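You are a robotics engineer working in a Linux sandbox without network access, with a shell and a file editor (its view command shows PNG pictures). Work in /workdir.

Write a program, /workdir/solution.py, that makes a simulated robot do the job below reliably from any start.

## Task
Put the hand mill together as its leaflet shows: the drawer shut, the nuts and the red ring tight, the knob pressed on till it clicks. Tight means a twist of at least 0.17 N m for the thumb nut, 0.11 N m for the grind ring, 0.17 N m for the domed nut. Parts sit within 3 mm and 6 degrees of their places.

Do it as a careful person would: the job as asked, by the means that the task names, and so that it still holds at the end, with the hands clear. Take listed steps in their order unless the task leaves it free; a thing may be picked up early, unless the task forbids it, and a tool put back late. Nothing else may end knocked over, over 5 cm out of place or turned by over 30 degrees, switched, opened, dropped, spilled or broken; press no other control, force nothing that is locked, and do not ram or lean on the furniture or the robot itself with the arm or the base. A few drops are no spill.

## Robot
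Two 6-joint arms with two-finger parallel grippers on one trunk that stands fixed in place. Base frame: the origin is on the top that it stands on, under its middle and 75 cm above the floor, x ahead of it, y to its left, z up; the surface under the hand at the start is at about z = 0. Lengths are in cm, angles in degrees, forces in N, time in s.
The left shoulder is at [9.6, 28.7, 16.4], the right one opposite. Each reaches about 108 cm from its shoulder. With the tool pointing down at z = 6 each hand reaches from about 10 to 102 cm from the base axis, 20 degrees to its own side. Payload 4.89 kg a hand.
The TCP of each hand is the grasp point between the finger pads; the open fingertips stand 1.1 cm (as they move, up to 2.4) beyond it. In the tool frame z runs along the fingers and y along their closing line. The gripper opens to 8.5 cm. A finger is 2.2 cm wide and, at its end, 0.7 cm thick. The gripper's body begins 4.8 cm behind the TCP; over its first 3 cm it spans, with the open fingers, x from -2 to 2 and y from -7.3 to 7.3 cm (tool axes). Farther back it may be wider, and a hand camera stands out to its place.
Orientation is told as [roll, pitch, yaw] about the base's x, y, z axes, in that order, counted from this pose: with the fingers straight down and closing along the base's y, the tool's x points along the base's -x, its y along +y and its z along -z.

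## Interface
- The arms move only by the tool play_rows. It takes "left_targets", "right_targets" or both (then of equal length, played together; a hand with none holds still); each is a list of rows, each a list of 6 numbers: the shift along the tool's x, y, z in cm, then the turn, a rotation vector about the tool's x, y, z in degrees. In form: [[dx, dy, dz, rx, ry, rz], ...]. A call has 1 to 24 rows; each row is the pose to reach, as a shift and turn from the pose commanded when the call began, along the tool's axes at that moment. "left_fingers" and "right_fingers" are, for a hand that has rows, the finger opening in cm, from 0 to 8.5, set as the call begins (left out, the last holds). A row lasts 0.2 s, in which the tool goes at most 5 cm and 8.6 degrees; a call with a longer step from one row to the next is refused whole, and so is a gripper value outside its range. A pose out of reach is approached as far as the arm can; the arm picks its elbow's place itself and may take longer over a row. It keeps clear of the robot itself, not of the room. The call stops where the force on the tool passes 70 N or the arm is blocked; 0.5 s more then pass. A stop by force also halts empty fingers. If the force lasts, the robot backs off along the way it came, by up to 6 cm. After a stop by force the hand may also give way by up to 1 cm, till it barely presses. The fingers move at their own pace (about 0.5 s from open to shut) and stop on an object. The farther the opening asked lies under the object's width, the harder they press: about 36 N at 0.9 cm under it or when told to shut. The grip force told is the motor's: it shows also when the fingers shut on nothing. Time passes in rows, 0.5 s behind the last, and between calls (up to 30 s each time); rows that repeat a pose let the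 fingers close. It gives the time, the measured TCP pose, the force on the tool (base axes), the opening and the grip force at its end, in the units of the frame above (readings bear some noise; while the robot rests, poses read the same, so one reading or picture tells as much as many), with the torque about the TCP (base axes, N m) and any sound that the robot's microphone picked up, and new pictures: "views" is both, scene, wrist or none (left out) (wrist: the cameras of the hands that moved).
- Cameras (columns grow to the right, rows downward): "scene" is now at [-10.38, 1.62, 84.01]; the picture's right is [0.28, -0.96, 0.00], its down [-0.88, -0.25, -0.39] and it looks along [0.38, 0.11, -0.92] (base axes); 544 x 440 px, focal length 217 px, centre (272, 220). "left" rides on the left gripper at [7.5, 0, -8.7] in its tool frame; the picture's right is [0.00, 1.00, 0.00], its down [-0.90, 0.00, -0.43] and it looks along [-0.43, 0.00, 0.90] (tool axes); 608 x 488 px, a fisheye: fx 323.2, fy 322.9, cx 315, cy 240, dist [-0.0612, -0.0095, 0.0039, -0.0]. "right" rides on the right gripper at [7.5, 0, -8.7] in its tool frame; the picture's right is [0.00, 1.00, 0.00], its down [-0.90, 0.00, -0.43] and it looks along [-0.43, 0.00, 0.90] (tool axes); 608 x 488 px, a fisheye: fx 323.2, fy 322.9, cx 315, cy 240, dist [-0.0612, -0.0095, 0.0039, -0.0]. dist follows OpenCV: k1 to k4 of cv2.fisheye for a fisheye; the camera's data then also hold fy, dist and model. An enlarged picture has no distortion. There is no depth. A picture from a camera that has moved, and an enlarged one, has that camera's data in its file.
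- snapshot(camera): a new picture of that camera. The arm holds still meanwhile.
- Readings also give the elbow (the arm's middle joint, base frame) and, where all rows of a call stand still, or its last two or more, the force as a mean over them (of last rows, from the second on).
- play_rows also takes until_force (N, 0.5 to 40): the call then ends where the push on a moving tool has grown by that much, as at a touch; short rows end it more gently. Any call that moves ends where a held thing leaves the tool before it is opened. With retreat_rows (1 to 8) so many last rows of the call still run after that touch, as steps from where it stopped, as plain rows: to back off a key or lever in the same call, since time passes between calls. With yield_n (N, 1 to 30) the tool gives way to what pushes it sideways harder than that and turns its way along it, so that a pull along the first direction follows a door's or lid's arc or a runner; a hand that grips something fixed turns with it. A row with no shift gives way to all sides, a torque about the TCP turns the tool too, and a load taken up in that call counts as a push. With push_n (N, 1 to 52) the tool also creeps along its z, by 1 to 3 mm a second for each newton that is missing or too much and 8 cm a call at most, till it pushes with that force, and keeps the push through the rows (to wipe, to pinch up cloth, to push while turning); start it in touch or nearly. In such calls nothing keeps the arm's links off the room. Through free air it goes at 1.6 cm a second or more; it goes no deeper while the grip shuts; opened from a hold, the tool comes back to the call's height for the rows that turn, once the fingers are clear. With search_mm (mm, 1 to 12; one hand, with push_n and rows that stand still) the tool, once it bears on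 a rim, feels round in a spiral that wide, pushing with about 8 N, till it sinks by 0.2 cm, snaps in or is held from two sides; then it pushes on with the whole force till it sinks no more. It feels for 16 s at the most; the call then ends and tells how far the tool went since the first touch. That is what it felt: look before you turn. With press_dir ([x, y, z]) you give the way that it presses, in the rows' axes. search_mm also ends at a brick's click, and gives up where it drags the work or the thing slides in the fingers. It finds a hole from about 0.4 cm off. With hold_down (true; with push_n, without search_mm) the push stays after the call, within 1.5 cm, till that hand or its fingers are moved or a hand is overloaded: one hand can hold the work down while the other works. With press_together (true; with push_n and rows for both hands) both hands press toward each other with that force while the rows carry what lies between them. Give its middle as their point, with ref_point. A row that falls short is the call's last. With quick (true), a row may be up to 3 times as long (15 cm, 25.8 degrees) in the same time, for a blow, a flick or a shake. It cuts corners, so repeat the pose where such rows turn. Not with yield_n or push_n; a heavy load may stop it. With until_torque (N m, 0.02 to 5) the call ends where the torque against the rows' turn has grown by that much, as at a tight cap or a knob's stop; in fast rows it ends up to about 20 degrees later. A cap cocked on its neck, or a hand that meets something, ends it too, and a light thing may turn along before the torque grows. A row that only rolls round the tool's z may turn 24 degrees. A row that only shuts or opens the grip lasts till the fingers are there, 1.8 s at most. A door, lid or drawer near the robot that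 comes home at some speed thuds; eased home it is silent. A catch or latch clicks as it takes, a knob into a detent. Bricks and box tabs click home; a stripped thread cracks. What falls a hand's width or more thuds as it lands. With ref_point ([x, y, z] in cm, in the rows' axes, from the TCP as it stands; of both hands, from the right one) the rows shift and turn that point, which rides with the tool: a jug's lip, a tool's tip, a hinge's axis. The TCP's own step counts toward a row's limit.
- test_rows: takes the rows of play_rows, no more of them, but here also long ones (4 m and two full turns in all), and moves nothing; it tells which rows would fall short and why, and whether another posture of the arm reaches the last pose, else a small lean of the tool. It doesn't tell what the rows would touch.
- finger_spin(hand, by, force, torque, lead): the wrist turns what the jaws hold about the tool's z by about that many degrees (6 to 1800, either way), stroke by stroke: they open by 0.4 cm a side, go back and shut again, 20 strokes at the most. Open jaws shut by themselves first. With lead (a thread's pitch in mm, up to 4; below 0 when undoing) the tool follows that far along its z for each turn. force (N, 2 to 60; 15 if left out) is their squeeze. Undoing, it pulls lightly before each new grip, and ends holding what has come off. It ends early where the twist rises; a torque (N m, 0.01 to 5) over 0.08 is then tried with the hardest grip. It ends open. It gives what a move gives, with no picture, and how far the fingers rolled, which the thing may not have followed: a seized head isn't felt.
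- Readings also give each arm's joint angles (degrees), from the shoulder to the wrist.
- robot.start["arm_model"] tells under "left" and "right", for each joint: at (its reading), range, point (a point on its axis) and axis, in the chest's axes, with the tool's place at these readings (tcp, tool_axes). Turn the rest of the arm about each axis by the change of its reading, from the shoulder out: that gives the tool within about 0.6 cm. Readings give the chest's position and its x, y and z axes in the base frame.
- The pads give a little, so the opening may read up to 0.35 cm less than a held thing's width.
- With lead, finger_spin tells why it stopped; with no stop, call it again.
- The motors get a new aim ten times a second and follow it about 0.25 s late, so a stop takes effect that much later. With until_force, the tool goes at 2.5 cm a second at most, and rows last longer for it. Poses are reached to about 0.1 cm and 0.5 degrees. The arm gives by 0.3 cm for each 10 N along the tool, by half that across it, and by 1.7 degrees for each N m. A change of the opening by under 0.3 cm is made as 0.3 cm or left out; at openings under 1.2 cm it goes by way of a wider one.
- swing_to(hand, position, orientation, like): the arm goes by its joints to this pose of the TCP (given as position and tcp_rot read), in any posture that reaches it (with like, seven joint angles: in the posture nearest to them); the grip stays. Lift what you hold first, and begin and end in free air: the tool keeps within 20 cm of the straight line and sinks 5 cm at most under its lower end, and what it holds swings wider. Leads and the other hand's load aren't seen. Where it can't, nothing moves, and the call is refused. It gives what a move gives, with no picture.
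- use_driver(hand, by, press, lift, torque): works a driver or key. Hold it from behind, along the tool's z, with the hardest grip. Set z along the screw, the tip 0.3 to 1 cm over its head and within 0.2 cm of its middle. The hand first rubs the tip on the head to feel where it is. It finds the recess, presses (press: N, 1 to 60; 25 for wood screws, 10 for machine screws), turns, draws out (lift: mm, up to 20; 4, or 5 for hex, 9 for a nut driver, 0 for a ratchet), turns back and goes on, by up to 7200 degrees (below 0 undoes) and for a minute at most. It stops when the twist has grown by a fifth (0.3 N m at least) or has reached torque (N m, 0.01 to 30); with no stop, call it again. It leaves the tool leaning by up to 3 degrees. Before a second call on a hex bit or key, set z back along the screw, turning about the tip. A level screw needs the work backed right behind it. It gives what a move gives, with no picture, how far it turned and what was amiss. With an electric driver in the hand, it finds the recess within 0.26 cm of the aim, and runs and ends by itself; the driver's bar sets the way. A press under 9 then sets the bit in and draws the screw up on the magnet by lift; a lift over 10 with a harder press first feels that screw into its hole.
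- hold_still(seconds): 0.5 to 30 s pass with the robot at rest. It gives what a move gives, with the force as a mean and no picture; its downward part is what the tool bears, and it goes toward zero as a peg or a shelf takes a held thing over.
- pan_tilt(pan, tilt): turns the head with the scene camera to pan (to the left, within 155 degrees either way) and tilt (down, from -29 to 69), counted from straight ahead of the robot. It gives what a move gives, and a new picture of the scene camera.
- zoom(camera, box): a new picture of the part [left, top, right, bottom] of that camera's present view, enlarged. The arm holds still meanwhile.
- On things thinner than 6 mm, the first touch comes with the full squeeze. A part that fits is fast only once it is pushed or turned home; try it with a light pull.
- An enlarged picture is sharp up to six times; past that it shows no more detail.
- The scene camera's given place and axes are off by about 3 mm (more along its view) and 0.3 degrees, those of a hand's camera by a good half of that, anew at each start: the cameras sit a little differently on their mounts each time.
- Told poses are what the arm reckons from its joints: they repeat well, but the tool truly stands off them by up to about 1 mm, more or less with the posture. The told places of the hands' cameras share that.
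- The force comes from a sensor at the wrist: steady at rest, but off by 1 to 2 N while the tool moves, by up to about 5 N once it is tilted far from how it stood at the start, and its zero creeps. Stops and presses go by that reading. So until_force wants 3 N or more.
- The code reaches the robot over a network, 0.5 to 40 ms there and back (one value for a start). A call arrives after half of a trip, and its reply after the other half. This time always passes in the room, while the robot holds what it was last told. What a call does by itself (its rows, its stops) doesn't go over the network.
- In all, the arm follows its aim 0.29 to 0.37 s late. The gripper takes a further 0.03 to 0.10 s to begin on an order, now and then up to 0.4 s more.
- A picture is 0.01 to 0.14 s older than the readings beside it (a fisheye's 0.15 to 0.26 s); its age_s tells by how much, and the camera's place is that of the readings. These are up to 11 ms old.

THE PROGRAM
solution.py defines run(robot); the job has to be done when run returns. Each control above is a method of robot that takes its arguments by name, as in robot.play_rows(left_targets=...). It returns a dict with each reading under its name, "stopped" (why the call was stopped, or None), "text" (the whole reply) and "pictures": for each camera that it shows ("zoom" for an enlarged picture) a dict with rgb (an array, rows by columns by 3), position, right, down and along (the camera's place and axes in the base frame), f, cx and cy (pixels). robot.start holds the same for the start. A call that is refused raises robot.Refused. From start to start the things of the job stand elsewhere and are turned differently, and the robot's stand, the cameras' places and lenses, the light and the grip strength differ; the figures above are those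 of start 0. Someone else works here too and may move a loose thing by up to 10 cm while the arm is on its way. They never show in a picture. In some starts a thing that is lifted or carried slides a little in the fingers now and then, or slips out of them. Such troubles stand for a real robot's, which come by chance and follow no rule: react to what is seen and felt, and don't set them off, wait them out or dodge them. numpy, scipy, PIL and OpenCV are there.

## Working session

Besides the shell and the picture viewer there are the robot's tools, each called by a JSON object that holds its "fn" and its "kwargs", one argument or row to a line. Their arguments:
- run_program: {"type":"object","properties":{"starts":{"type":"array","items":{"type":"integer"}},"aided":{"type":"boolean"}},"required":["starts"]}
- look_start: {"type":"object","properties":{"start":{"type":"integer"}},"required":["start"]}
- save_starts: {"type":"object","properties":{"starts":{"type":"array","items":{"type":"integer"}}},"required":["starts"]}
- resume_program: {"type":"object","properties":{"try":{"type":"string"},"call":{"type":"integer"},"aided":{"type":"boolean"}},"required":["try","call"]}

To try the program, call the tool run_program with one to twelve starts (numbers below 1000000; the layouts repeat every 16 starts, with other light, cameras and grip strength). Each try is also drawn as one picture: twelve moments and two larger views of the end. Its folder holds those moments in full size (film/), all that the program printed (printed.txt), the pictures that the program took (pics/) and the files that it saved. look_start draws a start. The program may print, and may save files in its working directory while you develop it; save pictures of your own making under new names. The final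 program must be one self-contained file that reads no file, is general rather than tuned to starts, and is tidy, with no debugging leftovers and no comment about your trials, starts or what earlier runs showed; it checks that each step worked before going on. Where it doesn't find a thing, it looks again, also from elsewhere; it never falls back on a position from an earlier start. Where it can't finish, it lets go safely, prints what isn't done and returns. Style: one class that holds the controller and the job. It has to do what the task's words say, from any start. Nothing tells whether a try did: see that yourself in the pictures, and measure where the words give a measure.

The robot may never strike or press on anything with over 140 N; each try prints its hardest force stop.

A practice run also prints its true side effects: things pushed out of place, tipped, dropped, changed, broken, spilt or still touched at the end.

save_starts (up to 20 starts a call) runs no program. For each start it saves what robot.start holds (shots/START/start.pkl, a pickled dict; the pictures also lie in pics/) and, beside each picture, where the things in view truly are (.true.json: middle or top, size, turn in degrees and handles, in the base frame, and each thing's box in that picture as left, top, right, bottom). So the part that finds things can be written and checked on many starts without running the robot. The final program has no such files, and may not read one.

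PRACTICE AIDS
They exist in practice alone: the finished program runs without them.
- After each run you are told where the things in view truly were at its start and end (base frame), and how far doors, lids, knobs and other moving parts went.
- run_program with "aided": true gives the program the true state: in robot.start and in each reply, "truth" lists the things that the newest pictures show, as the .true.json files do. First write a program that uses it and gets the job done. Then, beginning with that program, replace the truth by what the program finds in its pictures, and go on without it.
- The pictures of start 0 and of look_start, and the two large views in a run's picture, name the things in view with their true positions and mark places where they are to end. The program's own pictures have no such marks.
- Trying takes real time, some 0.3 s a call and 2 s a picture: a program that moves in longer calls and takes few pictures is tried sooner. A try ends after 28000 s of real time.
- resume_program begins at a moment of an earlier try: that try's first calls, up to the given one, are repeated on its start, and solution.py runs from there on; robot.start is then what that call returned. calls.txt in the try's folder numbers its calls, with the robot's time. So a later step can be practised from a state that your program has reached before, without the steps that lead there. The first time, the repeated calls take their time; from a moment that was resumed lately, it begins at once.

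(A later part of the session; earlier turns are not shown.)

```bash
cd /workdir && cat src/10_robot.py src/20_fit.py
```

```text
class MillBuilder:
    """The controller of both arms, and the job."""

    def __init__(self, robot):
        self.robot, self.now = robot, robot.start
        self.aim = {hand: self.tool(hand) for hand in HANDS}
        self.load = dict.fromkeys(HANDS)
        self.mount = {camera: np.eye(4) for camera in (*HANDS, "scene")}
        self.grey = {camera: np.full(3, 105.0) for camera in self.mount}
        self.lens = {camera: self.view_of(camera, shot) for camera, shot in robot.start["pictures"].items()}
        self.rest = {hand: min(self.joints(hand)[0], 0) for hand in HANDS}
        self.way_out, self.stops = dict.fromkeys(HANDS), {hand: [] for hand in HANDS}
        self.things, self.last_seen = {}, {}
        self.walls, self.right_edge = np.zeros((0, 3)), np.inf
        self.bay, self.crank_yaw, self.heard = None, 0, ""
        self.failures, self.random = 0, np.random.default_rng(0)

    def whim(self, count=None):
        """Random costs that grow once a step has failed twice, so that the next try goes another way."""
        return self.random.uniform(0, 0.7 * max(self.failures - 1, 0), count)

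    # ---------------------------------------------------------------- readings and plain moves
    def call(self, control, **arguments):
        reply = getattr(self.robot, control)(**arguments)
        self.heard += "".join(row for row in reply["text"].splitlines() if row.startswith("heard"))
        if "left_position" in reply:
            self.now = reply
        return reply

    def tool(self, hand):
        turn = Rotation.from_euler("xyz", self.now[hand + "_tcp_rot"], degrees=True).as_matrix()
        return frame(self.now[hand + "_position"], turn * [-1, 1, -1])

    def joints(self, hand):
        return np.delete(self.now[hand + "_joint angles"], 2)

    def opening(self, hand):
        return float(np.clip(self.now[hand + "_opening"], 0, 8.5))

    def force(self, hand):
        return np.array(self.now[hand + "_ft_force"])

    def play(self, hand, poses, fingers=None, **options):
        """Takes the tool through the poses. Returns why it stopped early, or None."""
        if fingers is not None:
            options[hand + "_fingers"] = float(np.clip(fingers, 0, 8.5))
        for first in range(0, len(poses), 24):
            steps = inverse(self.aim[hand]) @ np.array(poses[first:first + 24])
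            rows = [[*map(float, step[:3, 3]), *map(float, turn_of(step))] for step in steps]
            stopped = self.call("play_rows", **{hand + "_targets": rows}, **options)["stopped"]
            goal, there = self.aim[hand] @ steps[-1], self.tool(hand)
            arrived = not stopped and "push_n" not in options and np.less(gap(goal, there), (0.5, 2)).all()
            self.aim[hand] = between(there, goal, 0.7) if arrived else there
            if stopped:
                return stopped
        return None

    def glide(self, hand, goal, step=4.0, **options):
        return self.play(hand, [*line(self.aim[hand], goal, step), goal], **options)

    def nudge(self, hand, by, step=4.0, **options):
        return self.glide(hand, shifted(self.aim[hand], by), step, **options)

    def set_fingers(self, hand, opening):
        self.play(hand, [self.aim[hand]] * 3, opening)

    # ---------------------------------------------------------------- keeping clear
    def body(self, hand):
        """The balls of an arm as it stands."""
        gripper = placed(self.tool(hand), gripper_balls(round(self.opening(hand), 1)))
        return np.vstack([gripper, arm_at(hand, self.joints(hand))[1]])

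    def obstacles(self, without=()):
        clouds = [carry(thing.pose, thing.form.cloud) for name, thing in self.things.items()
                  if name not in without and thing.grip is None]
        return cKDTree(np.vstack([self.walls, *clouds]), balanced_tree=False, compact_nodes=False)

    def room(self, hand, joints, opening, obstacles, load=None, other=None):
        """How much room the hand, its arm and its load have at these joint angles, 2.5 cm at the most."""
        room, valid = np.full(len(joints), -9.0), np.isfinite(joints).all(-1)
        if not valid.any():
            return room
        poses, arm = arm_at(hand, joints[valid])
        gripper = gripper_balls(round(opening, 1))
        gripper = gripper + np.outer(0.05 * np.maximum(-gripper[:, 2] - 2, 0), [0, 0, 0, 1])
        small, large = placed(poses, gripper[gripper[:, 3] < 1.3]), placed(poses, gripper[gripper[:, 3] >= 1.3])
        held, rooms = [] if load is None else [placed(poses, load)], [np.full(len(poses), 2.5)]
        for balls in (small, large, *held, arm + [0, 0, 0, 0.5]):
            near = obstacles.query(balls[..., :3], distance_upper_bound=balls[..., 3].max() + 2.5)[0]
            rooms.append((np.minimum(near, balls[..., 2]) - balls[..., 3]).min(1))
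        hand_balls = np.concatenate([small[:, ::5], large[:, ::2], *held], 1)
        moving = np.concatenate([hand_balls, arm[:, SHOULDER_BALLS:]], 1)
        beside = BASES if other is None else np.vstack([BASES, other[other[:, 3] > 0.5][::2]])
        rooms += [apart(moving, MAST) + 1.0, apart(moving, beside) - 2.4, apart(hand_balls, arm[:, :UPPER_BALLS]) - 2.2]
        room[valid] = np.min(rooms, 0)
        return room

    def carried(self, hand):
        """The balls of what the hand holds, in the tool's axes."""
        thing = self.load[hand]
        return None if thing is None else placed(thing.grip, load_balls(thing.kind))

    def over_mill(self, hand, poses):
        """How much, from 0 to 1, the hand's load hangs over the mill, where a fall would do most harm."""
        if self.load[hand] is None:
            return 0.0
        return 1 - ramp(np.linalg.norm((poses - self.things["case"].pose)[..., :2, 3], axis=-1), 5, 11)

    @staticmethod
    def shaft(hand, pose, room_on):
        """Joint angles, each with its room, that lead straight up from the pose, or aside where something hangs over it."""
        def step_to(steps, least):
            way = joints_for(hand, [shifted(pose, step) for step in steps], slack=4)
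            room = room_on(way)
            return room.max() > least and (steps[room.argmax()], way[room.argmax()], room.max())
        stops, found = [], step_to([0 * Z], -8)
        while found and len(stops) < 21:
            pose, stops = shifted(pose, found[0]), [*stops, found[1:]]
            found = (step_to([1.5 * Z], min(stops[0][1], 0.15) - 0.12)
                     or step_to(1.2 * heading(np.arange(0, 360, 45)), stops[-1][1] + 0.1))
        return stops

    def route(self, hand, goal, opening):
        """Joint angles that lead to the goal: straight up, across, straight down. None if no way is clear."""
        obstacles, other, load = self.obstacles(), self.body(OTHER[hand]), self.carried(hand)
        marks = np.array([[0, 0, 0, 0], [7, 0, -9, 0], [0, 6, -6, 0]])

        def room_on(way):
            return self.room(hand, way, opening, obstacles, load, other)

        def allowed(way, ends, growth):
            """The room to ask for on the way: what there is at its ends, and more with the distance from them."""
            places = placed(arm_at(hand, np.vstack([way, *(end[0] for end in ends)]))[0], marks)
            return np.min([room - 0.1 + growth * np.linalg.norm(places[:-2] - place, axis=-1).max(1)
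                           for (_, room), place in zip(ends, places[-2:])], 0)
        shafts = [self.shaft(hand, pose, room_on) for pose in (self.aim[hand], goal)]
        stops = [{min(k, len(shaft) - 1) for k in (0, 2, 5, 9, 14, 20) if shaft} for shaft in shafts]
        bends = np.vstack([np.zeros(6), np.outer((1, 2), (8, -14, 6, -8, 0, 0)),
                           np.random.default_rng(0).normal((-5, -10, -5, 0, 0, 0), (18, 12, 15, 15, 10, 25), (30, 6))])
        options = []
        for i, j, k in itertools.product(*stops, range(len(bends))):
            first, last = shafts[0][i][0], shafts[1][j][0]
            middle = (first + last) / 2 + bends[k]
            if np.less(JOINT_RANGE[0], middle).all() and np.less(middle, JOINT_RANGE[1]).all():
                options.append((2 * (i + j) + 2 * k + np.abs([first - middle, last - middle]).max(1).sum(), i, j, middle))
        best, lowest = None, np.inf
        for tried, (cost, i, j, middle) in enumerate(sorted(options, key=lambda option: option[0])):
            if cost >= lowest or (best is not None and tried > 60):
                break
            tops = shafts[0][i], shafts[1][j]
            way = np.vstack([np.linspace(a, b, int(np.abs(a - b).max() / 2.5) + 2)
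                             for a, b in itertools.pairwise([tops[0][0], middle, tops[1][0]])])
            least = np.minimum(allowed(way, tops, 0.15), 0.8)
            if (room_on(way[2::5]) > least[2::5]).all() and ((room := room_on(way)) > least).all():
                cost += 40 * max((np.minimum(allowed(way, (shafts[0][0], shafts[1][0]), 0.1), 2.5) - room).max(), 0)
                cost += 8 * np.sum(self.over_mill(hand, arm_at(hand, way)[0]))
                if cost < lowest:
                    rise, fall = ([joints for joints, _ in shaft[:k + 1]] for shaft, k in zip(shafts, (i, j)))
                    best, lowest = np.vstack([rise, way, fall[::-1]]), cost
        return best

    def travel(self, hand, goal, fingers=None, needed=True):
        """Goes to the goal through free air. Unless it is needed, it may return False for want of a way."""
        way = self.route(hand, goal, max(fingers or 0, self.opening(hand)))
        if way is None:
            if needed:
                raise RuntimeError(f"the {hand} hand has no clear way")
            return False
        poses, rows = arm_at(hand, way)[0], [self.aim[hand]]
        for pose, following in itertools.pairwise(poses):
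            if np.greater(gap(rows[-1], following), (4.5, 7)).any():
                rows += list(line(rows[-1], pose, 4.5))
        rows += [*line(rows[-1], goal, 2.5), goal]
        self.way_out[hand] = None
        self.stops[hand].append(rows[0])
        stopped = self.play(hand, rows[1:], fingers)
        if stopped or np.greater(gap(self.tool(hand), goal), (1, 4)).any():
            raise RuntimeError(f"the {hand} hand did not arrive: {stopped}")
        self.way_out[hand] = goal[:3, 3]
        return True

    def back_out(self, hand):
        """Goes straight back to where the hand's last travel ended."""
        if self.way_out[hand] is not None:
            self.nudge(hand, self.way_out[hand] - self.aim[hand][:3, 3], 1.2)

    def parked(self, hand):
        """The tool's pose and the arm's balls when it is drawn back, high and to its own side."""
        pose, arm = arm_at(hand, np.array([self.rest[hand], -10, 84, 74, 90, self.rest[hand]]))
        return pose, np.vstack([placed(pose, gripper_balls(8.5)), arm])

    def is_parked(self, hand):
        return gap(self.tool(hand), self.parked(hand)[0])[0] < 3

    def park(self, hand):
        """Draws the hand back. If no way leads there, it first returns to the stops that it came by."""
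        stops = self.stops[hand][-4:]
        while not (self.is_parked(hand) or self.travel(hand, self.parked(hand)[0], needed=not stops)):
            self.travel(hand, stops.pop(), needed=False)

    # ---------------------------------------------------------------- pictures
    def view_of(self, camera, shot):
        axes = Rotation.from_matrix(np.column_stack([shot["right"], shot["down"], shot["along"]])).as_matrix()
        told = frame(shot["position"], axes)
        view = Record(camera=camera, rgb=shot["rgb"], told=told, pose=told @ self.mount[camera], dist=shot.get("dist"),
                      f=np.array([shot["f"], shot.get("fy", shot["f"])]), centre=np.array([shot["cx"], shot["cy"]]),
                      layers={}, tool=told @ inverse(HAND_CAMERA))
        balls = np.vstack([self.body("left"), self.body("right"), BASES, MAST[:4]])
        rays = balls[:, :3] - told[:3, 3]
        lengths, corners = np.linalg.norm(rays, axis=1), sight(view, np.multiply(shot["rgb"].shape[1::-1], [[0], [0.5], [1]]))
        spans = np.degrees(np.arcsin(np.minimum((balls[:, 3] + 0.3) / lengths, 1)))
        field = angle(corners, corners[1]).max() + 5
        view.balls = balls[(lengths > balls[:, 3] + 2.2) & (angle(rays, corners[1]) < field + spans)]
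        view.held = {thing.name: (thing.form, self.tool(hand) @ thing.grip, 0.15)
                     for hand, thing in self.load.items() if thing}
        view.grey = self.table_colour(view)
        return view

    def table_colour(self, view):
        """The table's grey as this camera gives it, taken anew from each picture that shows much of the table."""
        points = grid_round((30, 8), (20, 34), 1.5)
        points = points[self.in_sight(view, points, [])]
        if len(points) > 350:
            colours = sample(view.rgb, project(view, points)[None])[0] + 1.0
            tints = np.diff(np.log(colours))
            alike = (np.abs(tints - tints[::10, None]) < 0.08).all(-1)
            self.grey[view.camera] = np.median(colours[alike[alike.sum(1).argmax()]], 0)
        return self.grey[view.camera]

    def picture(self, camera, points=None):
        """A new picture: the whole view, or enlarged round these points."""
        if points is None:
            return self.view_of(camera, self.call("snapshot", camera=camera)["pictures"][camera])
        lens = self.lens[camera]
        if camera in HANDS:
            lens.pose = self.tool(camera) @ HAND_CAMERA @ self.mount[camera]
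        pixels, size = project(lens, points), np.array(lens.rgb.shape[1::-1])
        half = np.clip(np.ptp(pixels, axis=0).max() * 0.55 + 12, 45, 210)
        middle = np.clip((pixels.min(0) + pixels.max(0)) / 2, half, size - half)
        box = [int(edge) for edge in (*(middle - half), *(middle + half))]
        return self.view_of(camera, self.call("zoom", camera=camera, box=box)["pictures"]["zoom"])

    def screens(self, *without):
        """The things that may hide others, as posed shapes."""
        return [(thing.form, thing.pose, 0.2 if name == "leaflet" else -0.12) for name, thing in self.things.items()
                if name not in without and thing.grip is None]

    @staticmethod
    def layer(view, level):
        """The picture halved level times and smoothed, with the table's grey as its unit."""
        if level not in view.layers:
            image = view.rgb.astype(np.float32)
            for _ in range(level):
                image = cv2.resize(image, None, fx=0.5, fy=0.5, interpolation=cv2.INTER_AREA)
            view.layers[level] = cv2.GaussianBlur(image, (0, 0), 0.8) / view.grey.astype(np.float32)
        return view.layers[level]

    @staticmethod
    def unscreened(eye, points, balls, screens):
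        """Which points have none of these balls and posed shapes between them and the eye."""
        middle = points.mean(0)
        size = np.linalg.norm(points - middle, axis=1).max()
        seen = ~behind(balls[covers(balls, middle[None], eye, size + 0.1)[0]], points, eye, 0.1)
        for form, pose, margin in screens:
            near = seen & behind(np.append(carry(pose, form.middle), form.size)[None], points, eye, max(margin, 0))
            if near.any():
                seen[near] = ~hidden(form, pose, points[near], eye, margin)
        return seen

    def in_sight(self, view, points, screens):
        """Which points the picture shows."""
        eye, pixels = view.pose[:3, 3], project(view, points)
        seen = ((pixels > 2) & (pixels < np.array(view.rgb.shape[1::-1]) - 2)).all(-1)
        seen &= unit(points - eye) @ view.pose[:3, 2] > 0.6
        if seen.any():
            seen[seen] = self.unscreened(eye, points[seen], view.balls, screens)
        return seen

    # ---------------------------------------------------------------- fitting shapes to edges
    def outline(self, form, pose, view, screens=()):
        """Points of the shape's edges that the view shows, and the step along the edge at each."""
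        rows = form.edges
        toward = carry(inverse(pose), view.pose[:3, 3]) - rows[:, :3]
        one, two = dot(toward, rows[:, 6:9]) > 0, dot(toward, rows[:, 9:12]) > 0
        rows = rows[(one != two) | (one & (rows[:, 12] > 0))]
        points = carry(pose, rows[:, :3])
        own = [(form, pose, -0.015)] * (len(form.solids) > 1)
        seen = self.in_sight(view, points, [*own, *screens, *(held for held in view.held.values() if held[0] is not form)])
        return points[seen], rows[seen, 3:6] @ pose[:3, :3].T

    def edge_equations(self, form, pose, view, reach, screens, pivot):
        """For each edge point: how a shift and a turn of the shape move it across the edge in the picture,
        how far off the picture's edge lies (both in cm), how clear that edge is, and the length it stands for."""
        points, steps = self.outline(form, pose, view, screens)
        if len(points) < 4:
            return np.zeros((0, 6)), np.zeros(0), np.zeros(0), np.zeros(0)
        pixels = project(view, points)
        moves = np.stack([project(view, points + 0.01 * axis) - pixels for axis in (X, Y, Z)], -1) / 0.01
        along = np.einsum("nij,nj->ni", moves, steps)
        across = unit(along[:, ::-1] * [1, -1])
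        slopes = np.einsum("ni,nij->nj", across, moves)
        scale = np.linalg.norm(slopes, axis=1) + 1e-6
        level = int(np.clip(np.log2(reach * np.median(scale) / 4), 0, 3))
        span = max(reach * np.median(scale) / 2 ** level, 2.0)
        offsets = np.arange(-np.ceil(span) - 2, np.ceil(span) + 2.1, 0.5)
        lines = pixels[:, None] / 2 ** level + offsets[:, None] * across[:, None]
        side = 1.5 * across[:, None, ::-1] * [1, -1]
        values = sum(sample(self.layer(view, level), lines + k * side) for k in (-1, 0, 1)) / 3
        strength = np.linalg.norm(values[:, 3:] - values[:, :-3], axis=-1)
        before, here, after = strength[:, :-2], strength[:, 1:-1], strength[:, 2:]
        places = offsets[1:-4] + 0.75 + 0.25 * (after - before) / np.maximum(2 * here - before - after, 1e-6)
        contrast = here / (values[:, 2:-3].mean(-1) + 0.3)
        clear = (here >= before) * (here > after) * contrast ** 2 / (contrast ** 2 + 0.08 ** 2)
        best = np.arange(len(points)), (clear * np.sqrt(contrast) * np.exp(-np.minimum(places / span, 9) ** 2)).argmax(1)
        slopes /= scale[:, None]
        return (np.hstack([slopes, np.radians(np.cross(points - pivot, slopes))]),
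                np.clip(places[best], -99, 99) * 2 ** level / scale, clear[best], np.linalg.norm(along, axis=1) / scale)

    def fit(self, form, pose, views, give, reaches, screens=(), axes=np.eye(3), about=(0, 0, 0), mount_give=(0,) * 6):
        """Draws the pose to the edges in the views. give: how freely it may shift along the axes and turn about
        them, round its point about; mount_give: the same for the camera on its mount.
        Returns the pose and the share of its edges that are seen there."""
        basis, mount = np.kron(np.eye(2), axes) * give, np.diag(mount_give)
        total, share = np.zeros(12), 0.0
        for reach in reaches:
            parts, pivot = [], carry(pose, about)
            for view in views:
                slopes, *rest = self.edge_equations(form, pose, view, reach, screens, pivot)
                lever = np.radians(np.cross(pivot - view.pose[:3, 3], slopes[:, :3]))
                camera = -np.hstack([slopes[:, :3], slopes[:, 3:] + lever]) @ np.kron(np.eye(2), view.pose[:3, :3])
                parts.append([np.hstack([slopes @ basis, camera @ mount]), *rest])
            slopes, gaps, clear, lengths = (np.concatenate(p) for p in zip(*parts))
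            if len(gaps) < 8:
                return pose, 0.0
            step = np.zeros(12)
            for width in (1.0, 0.5, 0.3):
                near = 1 / (1 + ((gaps - slopes @ step) / (width * reach)) ** 2) ** 2
                weights = clear * near * np.sqrt(lengths) / (0.5 * reach) ** 2
                step = np.linalg.solve((slopes.T * weights) @ slopes + np.eye(12), slopes.T @ (weights * gaps) - total)
            share = (clear * lengths) @ (np.abs(gaps - slopes @ step) < 0.6 * reach) / lengths.sum()
            total += step
            move, slip = basis @ step[:6], mount @ step[6:]
            pose = shifted(turned(pose, move[3:], pivot), move[:3])
            for view in views:
                view.pose = view.pose @ frame(slip[:3], slip[3:])
        return pose, share

    # ---------------------------------------------------------------- close looks
    def vantage(self, points, near, without=(), others=(), hands=HANDS):
        """A hand and a pose from which its camera sees the points well, and not as the other views do; or None."""
        target, obstacles = (points.min(0) + points.max(0)) / 2, self.obstacles()
        options, points = [], thinned(points, 30)[0]
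        for hand in hands:
            poses, costs = [], []
            for yaw, lean, more in itertools.product(range(0, 360, 20), (0, -14, 14, -28), (0, 5, 11, 19)):
                poses.append(looking_at(target, near + more, yaw, lean))
                way = target - carry(poses[-1], HAND_CAMERA[:3, 3])
                costs.append(more / 12 + abs(lean) / 40 + 0.3 * self.is_parked(hand) + max(target[1] * MIRROR[hand][1], 0) / 80
                             + sum(max(42 - angle(way, target - view.pose[:3, 3]), 0) / 10 for view in others))
            joints = joints_for(hand, poses)
            costs += np.abs(joints - self.joints(hand)).max(1) / 250 + strain(joints) + self.whim(len(poses))
            options += [(cost, hand, pose, row) for cost, pose, row in zip(costs, poses, joints) if np.isfinite(cost)]
        best, lowest = None, np.inf
        for cost, hand, pose, joints in sorted(options, key=lambda option: option[0]):
            if cost >= lowest:
                break
            other = self.parked(OTHER[hand])[1]
            if self.room(hand, joints[None], 8.5, obstacles, None, other)[0] > 1.5:
                balls = np.vstack([arm_at(hand, joints)[1], other, BASES, MAST[:4]])
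                cost += 5 * (1 - self.unscreened(carry(pose, HAND_CAMERA[:3, 3]), points, balls, self.screens(*without)).mean())
                if cost < lowest:
                    best, lowest = (hand, pose), cost
        return best

    def look(self, points, near, without=(), others=(), hands=HANDS):
        """An enlarged picture of the points by one of the hands, or None if neither gets there."""
        while hands and (found := self.vantage(points, near, without, others, hands)):
            hand, pose = found
            self.park(OTHER[hand])
            if self.travel(hand, pose, needed=False):
                if self.opening(hand) < 8:
                    self.set_fingers(hand, 8.5)
                return self.picture(hand, points)
            hands = set(hands) - {hand}
        return None

    def calibrate(self, hand):
        """Finds how the hand's camera sits on its mount, and the case's pose, from views all round the case."""
        case, views, fits = self.things["case"], [], []
        self.park(OTHER[hand])
        for yaw, lean in ((-140, -18), (-70, 5), (0, -25), (70, 0), (140, -18)):
            for far, less, turn in itertools.product((24, 31, 38), (1, 0.4, -0.3), (0, 20, -20)):
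                pose = looking_at(carry(case.pose, DECK * Z), far, yaw + turn + 10 * self.whim(), lean * less)
                room = self.room(hand, joints_for(hand, [pose]), 8.5, self.obstacles(), None, self.body(OTHER[hand]))[0]
                if room > 1.5 and self.travel(hand, pose, 8.5, needed=False):
                    views.append(self.picture(hand, carry(case.pose, case.form.corners)))
                    break
        if len(views) < 3:
            raise RuntimeError(f"the {hand} hand does not get round the case")
        give, screens = (1, 1, 0.03, 0.05, 0.05, 3), self.screens("case")
        poses = [case.pose @ frame(turn=yaw * Z) for yaw in range(-44, 45, 4)]
        rough, = self.likeliest(case.form, poses, views, screens, 0.2, grid_round((0, 0), 3, 0.3))
        for quarter in (0, 90):
            copies, pose = [Record(**vars(view)) for view in views], rough @ frame(turn=quarter * Z)
            for reaches in ((1.2, 0.9, 0.7, 0.6, 0.5), (0.5, 0.4, 0.3, 0.2, 0.15, 0.1, 0.08, 0.06)):
                pose, share = self.fit(case.form, flat(pose), copies, give, reaches, screens, mount_give=(0.25,) * 6)
            fits.append((self.agreement(case.form, pose, copies, screens, 0)[0], share, pose, copies))
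        self.say("quarters", np.array([one[:2] for one in fits]).T.flatten())
        _, share, pose, views = max(fits, key=lambda one: one[0])
        self.trace("calibrated", case, views, pose, share)
        if share < 0.42:
            raise RuntimeError(f"the {hand} camera could not be checked on the case")
        self.mount[hand] = inverse(views[0].told) @ views[0].pose
        self.move_case(pose)

    def openness(self, pose):
        """Above 0 if the case, taken at this pose, shows its opening where it should: two jambs, and no wall's foot."""
        lines = [(np.linspace((x, -5.41, 2.2), (x, -5.41, 4.2), 20), X) for x in (-4.63, 4.63)]
        lines.append((np.linspace((-4, -5.41, FLOOR), (4, -5.41, FLOOR), 20), Z))
        view = self.look(carry(pose, np.vstack([points for points, _ in lines])), 24)
        if view is None:
            return 0.0
        steps = [abs(np.log(np.divide(*(sample(view.rgb, project(view, carry(pose, points + side * across))[None]).mean() + 2
                                        for side in (-0.22, 0.22))))) for points, across in lines]
        self.trace("openness " + str(np.array(steps)), self.things["case"], [view], pose, 0)
        return (steps[0] + steps[1]) / 2 - steps[2]

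    def move_case(self, pose):
        """Notes the case's pose, and with it those of the parts on it."""
        change = pose @ inverse(self.things["case"].pose)
        for thing in self.things.values():
            if thing.fitted or thing.name == "case":
                thing.pose = change @ thing.pose
```

```bash
cd /workdir && cat src/25_find.py src/30_survey.py
```

```text
    # ---------------------------------------------------------------- finding things
    def paint_maps(self, view):
        """How much the pixels of the halved picture look like each paint. Grey ones have to stand out as well."""
        if "paints" not in view.layers:
            image = cv2.resize(view.rgb, None, fx=0.5, fy=0.5, interpolation=cv2.INTER_AREA)
            logs = np.log((image + 2.0) / (view.grey + 2)).astype(np.float32)
            colours = np.dstack([-np.diff(logs), logs.mean(-1)])
            window = int(np.clip(2 * view.f[0] / view.pose[2, 3], 4, 90)) * 2 + 1
            change = logs - np.log((cv2.medianBlur(image, window) + 2.0) / (view.grey + 2))
            fine = cv2.GaussianBlur(np.log(view.rgb.mean(-1, dtype=np.float32) + 2), (0, 0), max(window / 70, 0.7))
            specks = cv2.morphologyEx(fine, cv2.MORPH_TOPHAT, np.ones((window // 6 * 2 + 1,) * 2))
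            specks = cv2.GaussianBlur(np.clip(specks - 0.05, 0, 0.4), (0, 0), window / 14)[::2, ::2]
            marks = {"steel": ramp(specks, 0, 0.08), "ivory": ramp(specks, 0, 0.08), "white": ramp(change[..., 2], 0.1, 0.4),
                     "black": ramp(-change.mean(-1), 0.05, 0.25)}
            maps = [np.exp(-0.5 * (((colours - row[:3]) / row[3:]) ** 2).sum(-1)) * marks.get(paint, 1)
                    for paint, row in PAINTS.items()]
            view.layers["paints"] = np.array([cv2.GaussianBlur(one, (0, 0), 0.8) for one in maps], np.float16)
        return view.layers["paints"]

    def open_map(self, view, name, top):
        """Which pixels of the halved picture show neither the robot nor a known thing, but for the top searched."""
        size = self.paint_maps(view).shape[:0:-1]
        pixels = np.stack(np.meshgrid(*(np.arange(3, 2 * length, 6) for length in size)), -1)
        points, eye = at_height(view, pixels, 0).reshape(-1, 3), view.pose[:3, 3]
        if "robot" not in view.layers:
            view.layers["robot"] = ~behind(view.balls, points, eye, 0.3) & (unit(points - eye) @ view.pose[:3, 2] > 0.6)
        if top == "case":
            points = at_height(view, pixels, DECK).reshape(-1, 3)
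        screens = [(form, pose, 0.5) for form, pose, _ in [*self.screens(name, top), *view.held.values()]]
        shown = view.layers["robot"] & self.unscreened(eye, points, view.balls[:0], screens)
        return np.pad(cv2.resize(shown.reshape(pixels.shape[:2]).astype(np.uint8), size), 1)

    def resemblance(self, probes, poses, views, masks, picks=slice(None)):
        """For each pose: how much better the colours suit the thing on it than round it."""
        points, normals, paints, on = (rows[picks] for rows in vars(probes).values())
        sums = np.zeros((2, len(poses), len(points)))
        for view, mask in zip(views, masks):
            toward = view.pose[:3, 3] - poses[:, :3, 3]
            near = np.flatnonzero(unit(toward) @ view.pose[:3, 2] < -0.4)
            turns, toward = poses[near, :3, :3], toward[near]
            pixels = project(view, points @ turns.transpose(0, 2, 1) + poses[near, None, :3, 3]) / 2
            u, v = np.clip(pixels + 1, 0, np.array(mask.shape[::-1]) - 1).astype(int).transpose(2, 0, 1)
            sharp = np.minimum(view.f[0] / np.linalg.norm(toward, axis=1, keepdims=True) / 8, 1)
            weights = mask[v, u] * ramp((unit(toward)[:, None] @ turns)[:, 0] @ normals.T, -0.1, 0.3) * sharp
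            sums[0, near] += weights * np.pad(self.paint_maps(view), ((0, 0), (1, 1), (1, 1)))[paints, v, u]
            sums[1, near] += weights
        inside, outside = (sums[0][:, part].sum(1) / (sums[1][:, part].sum(1) + 0.2 * part.sum() + 1e-6) for part in (on, ~on))
        return inside - outside

    def support(self, points, top, margin=0.0):
        """The height of what these points lie over: the top of the board or the case, grown by the margin, or the table."""
        if top not in self.things:
            return np.zeros(np.shape(points)[:-1])
        local = carry(inverse(self.things[top].pose), points)
        return TOPS[top] * (np.abs(local[..., :2]) < SHAPES[top].corners.max(0)[:2] + margin).all(-1)

    def likelihood(self, places):
        """Places behind the leaflets' row or toward the neighbour's work count for less."""
        if "leaflet" not in self.things:
            return 1.0
        return 0.55 ** np.add(places[:, 0] > self.foot() + 1, places[:, 1] < self.right_edge, dtype=float)

    def guesses(self, name, views, places, top):
        """The poses on these places that suit the colours best, with their scores."""
        kind = kind_of(name)
        tilt, size = tilts_of(kind)[0], SHAPES[kind].size
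        probes, masks = probes_of(kind, tilt), [self.open_map(view, name, top) for view in views]
        places = places + np.outer(self.support(places, top) * (size < 8), Z)
        places = places[self.unscreened(1000 * Z, places + 0.5 * Z, MAST[:1], self.screens(name))]
        yaws = [0] if kind == "leaflet" or kind in BANDS and not any(tilt) else range(0, 360, 12)

        def lying(yaw):
            return resting(kind, tilt, yaw) + np.pad(places[:, :, None], ((0, 0), (0, 1), (3, 0)))
        central = np.argsort(np.linalg.norm(carry(resting(kind, tilt), probes.points)[:, :2], axis=1) + 99 * ~probes.on)[:8]
        rough = self.resemblance(probes, lying(0), views, masks, central)
        places = places[np.argsort(-rough * self.likelihood(places))[:4000 // len(yaws) + 500]]
        poses = np.vstack([lying(yaw) for yaw in yaws])
        middles, found = np.tile(places, (len(yaws), 1)), []
        scores = self.resemblance(probes, poses, views, masks) * self.likelihood(middles)
        while len(found) < 8 and scores.max() > max([0.03, *(0.3 * score for score, _ in found)]):
            best = scores.argmax()
            found.append((scores[best], poses[best]))
            scores[np.linalg.norm(middles - middles[best], axis=1) < size + 0.5] = 0
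        return found

    def agreement(self, form, pose, views, screens, blur, shifts=np.zeros((1, 3))):
        """For each shift of the pose: how much of the shape's outline runs along edges in the views."""
        total = np.zeros(len(shifts))
        for view in views:
            points, steps = self.outline(form, pose, view, screens)
            if len(points) < 4:
                continue
            pixels = project(view, points)
            moves = (project(view, points + 0.01 * np.eye(3)[:, None]) - pixels) / 0.01
            scale = np.linalg.norm(moves) / (2 * len(points)) ** 0.5
            level = int(scale > 25)
            key = "edges", level, max(round(blur * scale / 2 ** level), 0.6)
            if key not in view.layers:
                image = self.layer(view, level)
                slope = (cv2.Sobel(image, -1, 1, 0) + 1j * cv2.Sobel(image, -1, 0, 1)) / (image.mean(-1, keepdims=True) + 0.3)
                grain = (slope ** 2).sum(-1) / ((np.abs(slope) ** 2).sum(-1) + 0.2 ** 2)
                view.layers[key] = cv2.GaussianBlur(np.dstack([grain.real, grain.imag]), (0, 0), key[2])
            along = (project(view, points + steps) - pixels) @ [1, 1j] / scale
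            across = -along ** 2 / (np.abs(along) + 1e-9)
            grain = sample(view.layers[key], (pixels + np.tensordot(shifts, moves, 1)) / 2 ** level)
            total += grain[..., 0] @ across.real + grain[..., 1] @ across.imag - 0.15 * np.abs(along).sum()
        return total / len(views) / (2 * np.pi * form.size)

    def likeliest(self, form, poses, views, screens, blur, shifts=np.zeros((1, 3)), count=1):
        """Of these poses, each with any of the shifts, those whose outlines run best along the edges."""
        scores = np.array([self.agreement(form, pose, views, screens, blur, shifts) for pose in poses])
        return [shifted(poses[k], shifts[scores[k].argmax()]) for k in np.argsort(-scores.max(1))[:count]]

    def candidates(self, name, views, middles, span, top="board"):
        """Poses within the span of the middles where the thing may lie, the likeliest first."""
        kind, ranked = kind_of(name), []
        form, middles = SHAPES[kind], np.array(middles)
        places = grid_round((middles.min(0) + middles.max(0)) / 2, np.ptp(middles, axis=0) / 2 + span,
                            np.clip(form.size / 5, 0.4, 1))
        reaches = np.multiply((1, 0.6, 0.4, 0.3), np.interp(form.size, (2.5, 4.5, 11), (0.7, 1.3, 2)))
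        for score, pose in self.guesses(name, views, places, top):
            give = (1, 1, 0.02, 0.1, 0.1, 0 if kind in BANDS and form.size < 5 else 8)
            pose, share = self.fit(form, pose, views, give, reaches, self.screens(name), about=form.middle)
            ranked.append((share * score ** 0.5, pose))
        self.say("candidates", name, *[f"{show(pose)} {rank:.2f}" for rank, pose in sorted(ranked, key=lambda one: -one[0])[:4]])
        return [pose for _, pose in sorted(ranked, key=lambda one: -one[0])]

    def postures(self, kind, guess, top):
        """The ways in which a thing may lie at the guess, in groups of one tilt, and whether that tilt is loose."""
        place = carry(guess, SHAPES[kind].middle)
        if kind == "spindle" and tilt_of(guess) < 10:
            yield [guess], False
            return
        for tilt, height in itertools.product(tilts_of(kind), {float(self.support(place, top, margin)) for margin in (-1.5, 1.0)}):
            loose = any(tilt) if kind == "crank" else kind != "spindle" and np.linalg.norm(tilt) % 180 > 1
            groups = ([range(0, 360, 12 if loose else 360)] if kind in BANDS and kind != "spindle" else
                      yaw_of(guess) + np.add.outer(np.arange(0, 360, 90), (-5, -2, 0, 2, 5)))
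            for yaws in groups:
                yield [resting(kind, tilt, yaw, (*place[:2], height)) for yaw in yaws], loose

    def tumbled(self, name, views, middle, span, *hints):
        """Poses of any tilt in which a part may lean on others, within the span of the middle, with their scores.
        They are drawn at random, bred by their colours, and then fitted to the edges."""
        form, probes, screens = SHAPES[kind_of(name)], probes_of(kind_of(name)), self.screens(name)
        masks, centre = [self.open_map(view, name, "case") for view in views], np.average(form.skin[:, :3], 0, form.skin[:, 6])

        def scored(places, turns):
            poses = np.tile(np.eye(4), (len(places), 1, 1))
            poses[:, :3, :3], poses[:, :3, 3] = turns.as_matrix(), places - turns.apply(centre)
            lowest = (poses[:, 2, :3] @ load_balls(kind_of(name))[:, :3].T).min(1) + poses[:, 2, 3]
            astray = np.abs(lowest - np.clip(lowest, 0, 2 + 1.5 * self.support(places, "case", form.size)))
            return poses, self.resemblance(probes, poses, views, masks) - astray / 10
        places, turns = middle + self.random.uniform(-1, 1, (20000, 3)) * span, Rotation.random(20000, self.random)
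        best = np.argsort(-scored(places, turns)[1])
        best = best[np.sort(np.unique((places[best] / np.max(span) * 5).round(), axis=0, return_index=True)[1])[:100]]
        for scatter in np.geomspace(1, 0.15, 9):
            parents = np.repeat(best, 24)
            steps = self.random.normal(0, scatter, (len(parents), 6)) * (np.arange(len(parents)) % 24 > 0)[:, None]
            places, turns = places[parents] + 1.3 * steps[:, :3], Rotation.from_rotvec(0.5 * steps[:, 3:]) * turns[parents]
            poses, scores = scored(places, turns)
            best = scores.reshape(-1, 24).argmax(1) + np.arange(0, len(parents), 24)
        starts, found = [*hints, *poses[best[np.argsort(-scores[best])[:70]]]], []
        reach = min(form.size / 6, 1.2)
        for stage in range(5):
            for pose in starts:
                pose, share = self.fit(form, pose, views, (1, 1, 1, 15, 15, 15), np.geomspace(reach, 0.07, 6), screens, about=centre)
                if carry(pose, form.corners)[:, 2].min() > -0.4:
                    found.append((self.agreement(form, pose, views, screens, 0)[0] * share / 0.55, pose))
            found.sort(key=lambda one: -one[0])
            changes = ([frame(centre, turn) for turn in Rotation.create_group("O").as_matrix()] if stage % 2 else
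                       [frame(centre + 0.6 * reach * step[:3], 12 * step[3:]) for step in self.random.normal(size=(20, 6))])
            starts = [pose @ change @ frame(-centre) for _, pose in found[:2] for change in changes]
        return found[:10]

    def propped(self, name, pose):
        """Whether a round part lies on a side that it can rest on, or has a known thing to lean on."""
        kind = kind_of(name)
        return (any(abs(tilt_of(pose) - side) < 8 for side in sides_of(kind))
                or self.obstacles([name]).query(carry(pose, SHAPES[kind].cloud))[0].min() < 0.45)

    def lacks_bore(self, pose, view):
        """Whether the view is bright where it should look into the dark bore in a part's underside."""
        slant = angle(-pose[:3, 2], view.pose[:3, 3] - pose[:3, 3])
        return 20 < slant < 60 and sample(self.layer(view, 0), project(view, pose[None, None, :3, 3])).mean() > 0.6

    def recognise(self, name, views, guess):
        """How the thing near the guess lies, from close views: its pose, how well edges and colours bear
        that out, and its lead over any other way to lie."""
        kind, screens, found = kind_of(name), self.screens(name), []
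        form, top = SHAPES[kind], "case" if guess[2, 3] > DECK / 2 else "board"
        for poses, loose in self.postures(kind, guess, top):
            shifts = np.vstack([grid_round((0, 0), 1.2 + form.size / 9, 0.1) + up * Z for up in (0, 0.2)[:1 + loose]])
            spin = 0 if kind in BANDS and not loose else 5
            give = (0.3, 0.3, 0.3, 10, 10, spin) if loose else (0.3, 0.3, 0.02, 0.1, 0.1, spin)
            for pose in self.likeliest(form, poses, views, screens, 0.04, shifts, 3 if len(poses) > 5 else 1):
                pose, _ = self.fit(form, pose, views, give, (0.15, 0.1, 0.1, 0.07, 0.06), screens, about=form.middle)
                score = self.agreement(form, pose, views, screens, 0)[0] * (0.88 if loose or tilt_of(pose) > 5 else 1)
                if loose and kind in BANDS and not self.propped(name, pose):
                    score *= 0.75
                if kind in ("dome", "knob") and any(self.lacks_bore(pose, view) for view in views):
                    score *= 0.6
                if not (loose and kind in BANDS and abs(wrap(tilt_of(pose), 180)) < 12):
                    found.append((score, tidied(kind, pose)))
        if self.failures and form.size > 3 and max(score for score, _ in found) < 0.8 * CLARITY[name]:
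            found += [(score, tidied(kind, pose))
                      for score, pose in self.tumbled(name, views, carry(guess, form.middle), form.size / 2, guess)]
        score, pose = max(found, key=lambda one: one[0])
        axis = 0 if kind in ("drawer", "crank") else 2
        rivals = [other for other, rival in found if angle(rival[:3, axis], pose[:3, axis]) > 20]
        probes = probes_of(kind, max(tilts_of(kind), key=lambda tilt: frame(turn=tilt)[2, :3] @ pose[2, :3]))
        colour = self.resemblance(probes, pose[None], views, [self.open_map(view, name, top) for view in views])[0]
        if kind == "spindle" and tilt_of(pose) < 10:
            colour = 0.4
        return Record(pose=pose, credit=score / CLARITY[name] * max(colour, 0) ** 0.25,
                      score=score / CLARITY[name], colour=colour,  # dev
                      lead=1 - max(rivals, default=0) / max(score, 0.01))


    # ---------------------------------------------------------------- the survey of the table
    def foot(self):
        """The x at which the leaflet stands on the table."""
        leaflet = self.things["leaflet"]
        return carry(leaflet.pose, leaflet.form.corners)[:, 0].min()

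    def fence(self):
        """Walls to keep off: the room's, the row in which the leaflets stand, and a lid over the neighbour's work.
        The last two give way where a part has been seen."""
        foot = self.foot()
        places = np.array([carry(thing.pose, thing.form.middle) for name, thing in self.things.items() if name != "leaflet"])
        self.right_edge = min(self.right_edge, self.things["board"].pose[1, 3] - 17, places[:, 1].min() - 6.5)
        ys = np.arange(-70.0, 110)
        ys = ys[(np.abs(ys - self.things["leaflet"].pose[1, 3]) > 21)
                & (np.abs(ys - places[places[:, 0] > foot - 3, 1:2]) > 11).all(0)]
        self.walls = np.array([(foot + 0.55 * z, y, z) for y in ys for z in range(28)]
                              + [(foot + 20, y, z) for y in range(-60, 100, 3) for z in range(0, 90, 3)]
                              + [(x, -54, z) for x in range(-20, 80, 3) for z in range(0, 90, 3)]
                              + [(foot - back, self.right_edge - y, 12.5) for back in range(5, 36) for y in range(14)])
        self.walls = self.walls[np.linalg.norm(self.walls - SHOULDER, axis=1) > 24]

    def overview(self, pan, tilt):
        """Whole pictures of the head and of both parked hands."""
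        for hand in HANDS:
            self.park(hand)
        self.lens["scene"] = self.view_of("scene", self.call("pan_tilt", pan=pan, tilt=tilt)["pictures"]["scene"])
        return [self.lens["scene"], *(self.picture(hand) for hand in HANDS)]

    def find_workplace(self):
        """Finds the case, the board and the leaflet, and checks both hands' cameras on the case."""
        views, wanted = [], {"case", "board", "leaflet"}
        for pan, tilt in ((15, 66), (40, 55), (-10, 55)):
            views += self.overview(pan, tilt)
            self.things = {}
            for name, middle, span in (("case", (32, 15), (34, 45)), ("board", (32, 0), (34, 45)), ("leaflet", (62, 15), (18, 30))):
                if poses := self.candidates(name, views, [middle], span):
                    self.things[name] = new_thing(name, poses[0])
                    self.trace("wide", self.things[name], views, poses[0], 0)
            if wanted <= set(self.things):
                self.fence()
                for hand in HANDS:
                    self.calibrate(hand)
                self.move_case(max((self.things["case"].pose @ frame(turn=yaw * Z) for yaw in (0, 180)), key=self.openness))
                return
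        raise RuntimeError(f"not found: {', '.join(wanted - set(self.things))}")

    def inspect(self, name, guess):
        """Looks at the guess closely from two sides, and from more while it is in doubt how the thing lies."""
        form, views, found = SHAPES[kind_of(name)], [], None
        while len(views) < 4 and (len(views) < 2 or found.credit > 0.36 and (found.lead < 0.16 or found.credit < 0.48)):
            view = self.look(carry(guess, form.corners), 21 + form.size, [name], views, [v.camera for v in views[:1]] or HANDS)
            if view is None:
                break
            views.append(view)
            if len(views) > 1:
                found = self.recognise(name, views, guess)
                self.judge(name, views, guess, found)
        return found

    def find(self, name, guesses):
        """Inspects the guesses till one of them clearly is the thing, or takes the best that is good enough."""
        best = None
        for guess in guesses[:4]:
            found = self.inspect(name, guess)
            if found and found.credit > (best.credit if best else 0.42):
                best = found
                if best.credit > 0.5:
                    break
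        if best:
            self.things[name] = new_thing(name, best.pose)
            self.fence()

    def spindle_stands(self, views):
        """Where the spindle may stand in the board, the likelier first. That also tells which way the board lies."""
        board = self.things["board"]
        pose, _ = self.fit(board.form, board.pose, views, (1, 1, 0.02, 0.05, 0.05, 3), (1.2, 0.8, 0.5, 0.3, 0.2), self.screens("board"))
        poses = [flat(pose), flat(pose) @ frame(turn=180 * Z)]
        scores = [self.agreement(SHAPES["spindle"], pose @ SPINDLE_STAND, views, self.screens("spindle"), 0.1,
                                 grid_round((0, 0), 0.5, 0.1)).max() for pose in poses]
        self.say("stands", show(pose), np.array(scores))
        board.pose = poses[np.argmax(scores)]
        return [board.pose @ SPINDLE_STAND]

    def search_table(self):
        """Searches the whole workplace for all parts that are not known, if need be from two sides."""
        corner, span = np.array([self.foot(), self.things["board"].pose[1, 3]]), (14.5, 16)
        middles = corner + [(-37.5, -9), (-8.5, -9), (-8.5, 22.5), (-8.5, 54), (-37.5, 54), (-37.5, 22.5)]
        others = [[self.lens["scene"]] for _ in middles]
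        for _ in range(2):
            if set(CLARITY) <= set(self.things):
                return
            views = []
            for middle, earlier in zip(middles, others):
                if view := self.look(grid_round(middle, span, 4.8) + Z, 36, others=earlier):
                    views.append(view)
                    earlier[:] = [view]
            self.keep("tiles", views)
            if "spindle" not in self.things:
                self.find("spindle", self.spindle_stands(views))
            for name in CLARITY:
                if name not in self.things:
                    self.find(name, self.candidates(name, views, middles, np.add(span, 4)))

    def forget(self, thing):
        """Notes that a thing is no longer sure to be where it was."""
        self.last_seen[thing.name] = thing.pose[:2, 3]
        if thing.name != "case":
            del self.things[thing.name]

    def look_round(self, points, near, without=()):
        """Pictures of the points from three sides."""
        views = []
        for _ in range(3):
            views += filter(None, [self.look(points, near, without, views)])
        return views

    def search_seat(self, name, place):
        """Looks whether the part is in its stand still, or has fallen into its place on the mill."""
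        stand = self.things["board"].pose @ SPINDLE_STAND
        if name == "spindle" and np.linalg.norm(stand[:2, 3] - place) < 2:
            self.find(name, [stand])
        if name in PLACES and np.linalg.norm((self.things["case"].pose @ self.seats(name)[0])[:2, 3] - place) < 4:
            self.sits(name, 0.52)

    def search_round(self, name, place):
        """Searches round the place, where a large part may also have come to lean on others."""
        views = self.look_round(grid_round(place, 14.5, 4.8) + Z, 36)
        self.keep("round " + name, views, name=name, middle=place, truth=getattr(self, "truth", None))
        guesses = self.candidates(name, views, [place], 18.5)
        if SHAPES[kind_of(name)].size > 3:
            for score, pose in self.tumbled(name, views, (*place, 7), (14, 14, 7))[:1]:
                self.say("tumbled", name, show(pose), score / CLARITY[name], self.nearest_truth(kind_of(name), pose))
                guesses.insert(0 if score > 0.45 * CLARITY[name] else 2, pose)
        self.find(name, guesses)

    def search_deck(self, name, place):
        """Looks whether the part has fallen onto the case, if that is near the place."""
        case = self.things["case"].pose
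        if np.linalg.norm(case[:2, 3] - place) < 25:
            views = self.look_round(carry(case, grid_round((0, 0), 6.5, 3.2) + DECK * Z), 25, ["case"])
            self.find(name, self.candidates(name, views, [case[:2, 3]], 8, "case"))

    def located(self, name):
        """The part; if it is not known, it is searched for, first where it was last seen."""
        for search in (self.search_seat, self.search_round, self.search_deck):
            if name not in self.things and name in self.last_seen:
                search(name, self.last_seen[name])
        if name not in self.things:
            self.search_table()
        if name not in self.things:
            raise RuntimeError(f"the {name} is nowhere to be seen")
        return self.things[name]
```

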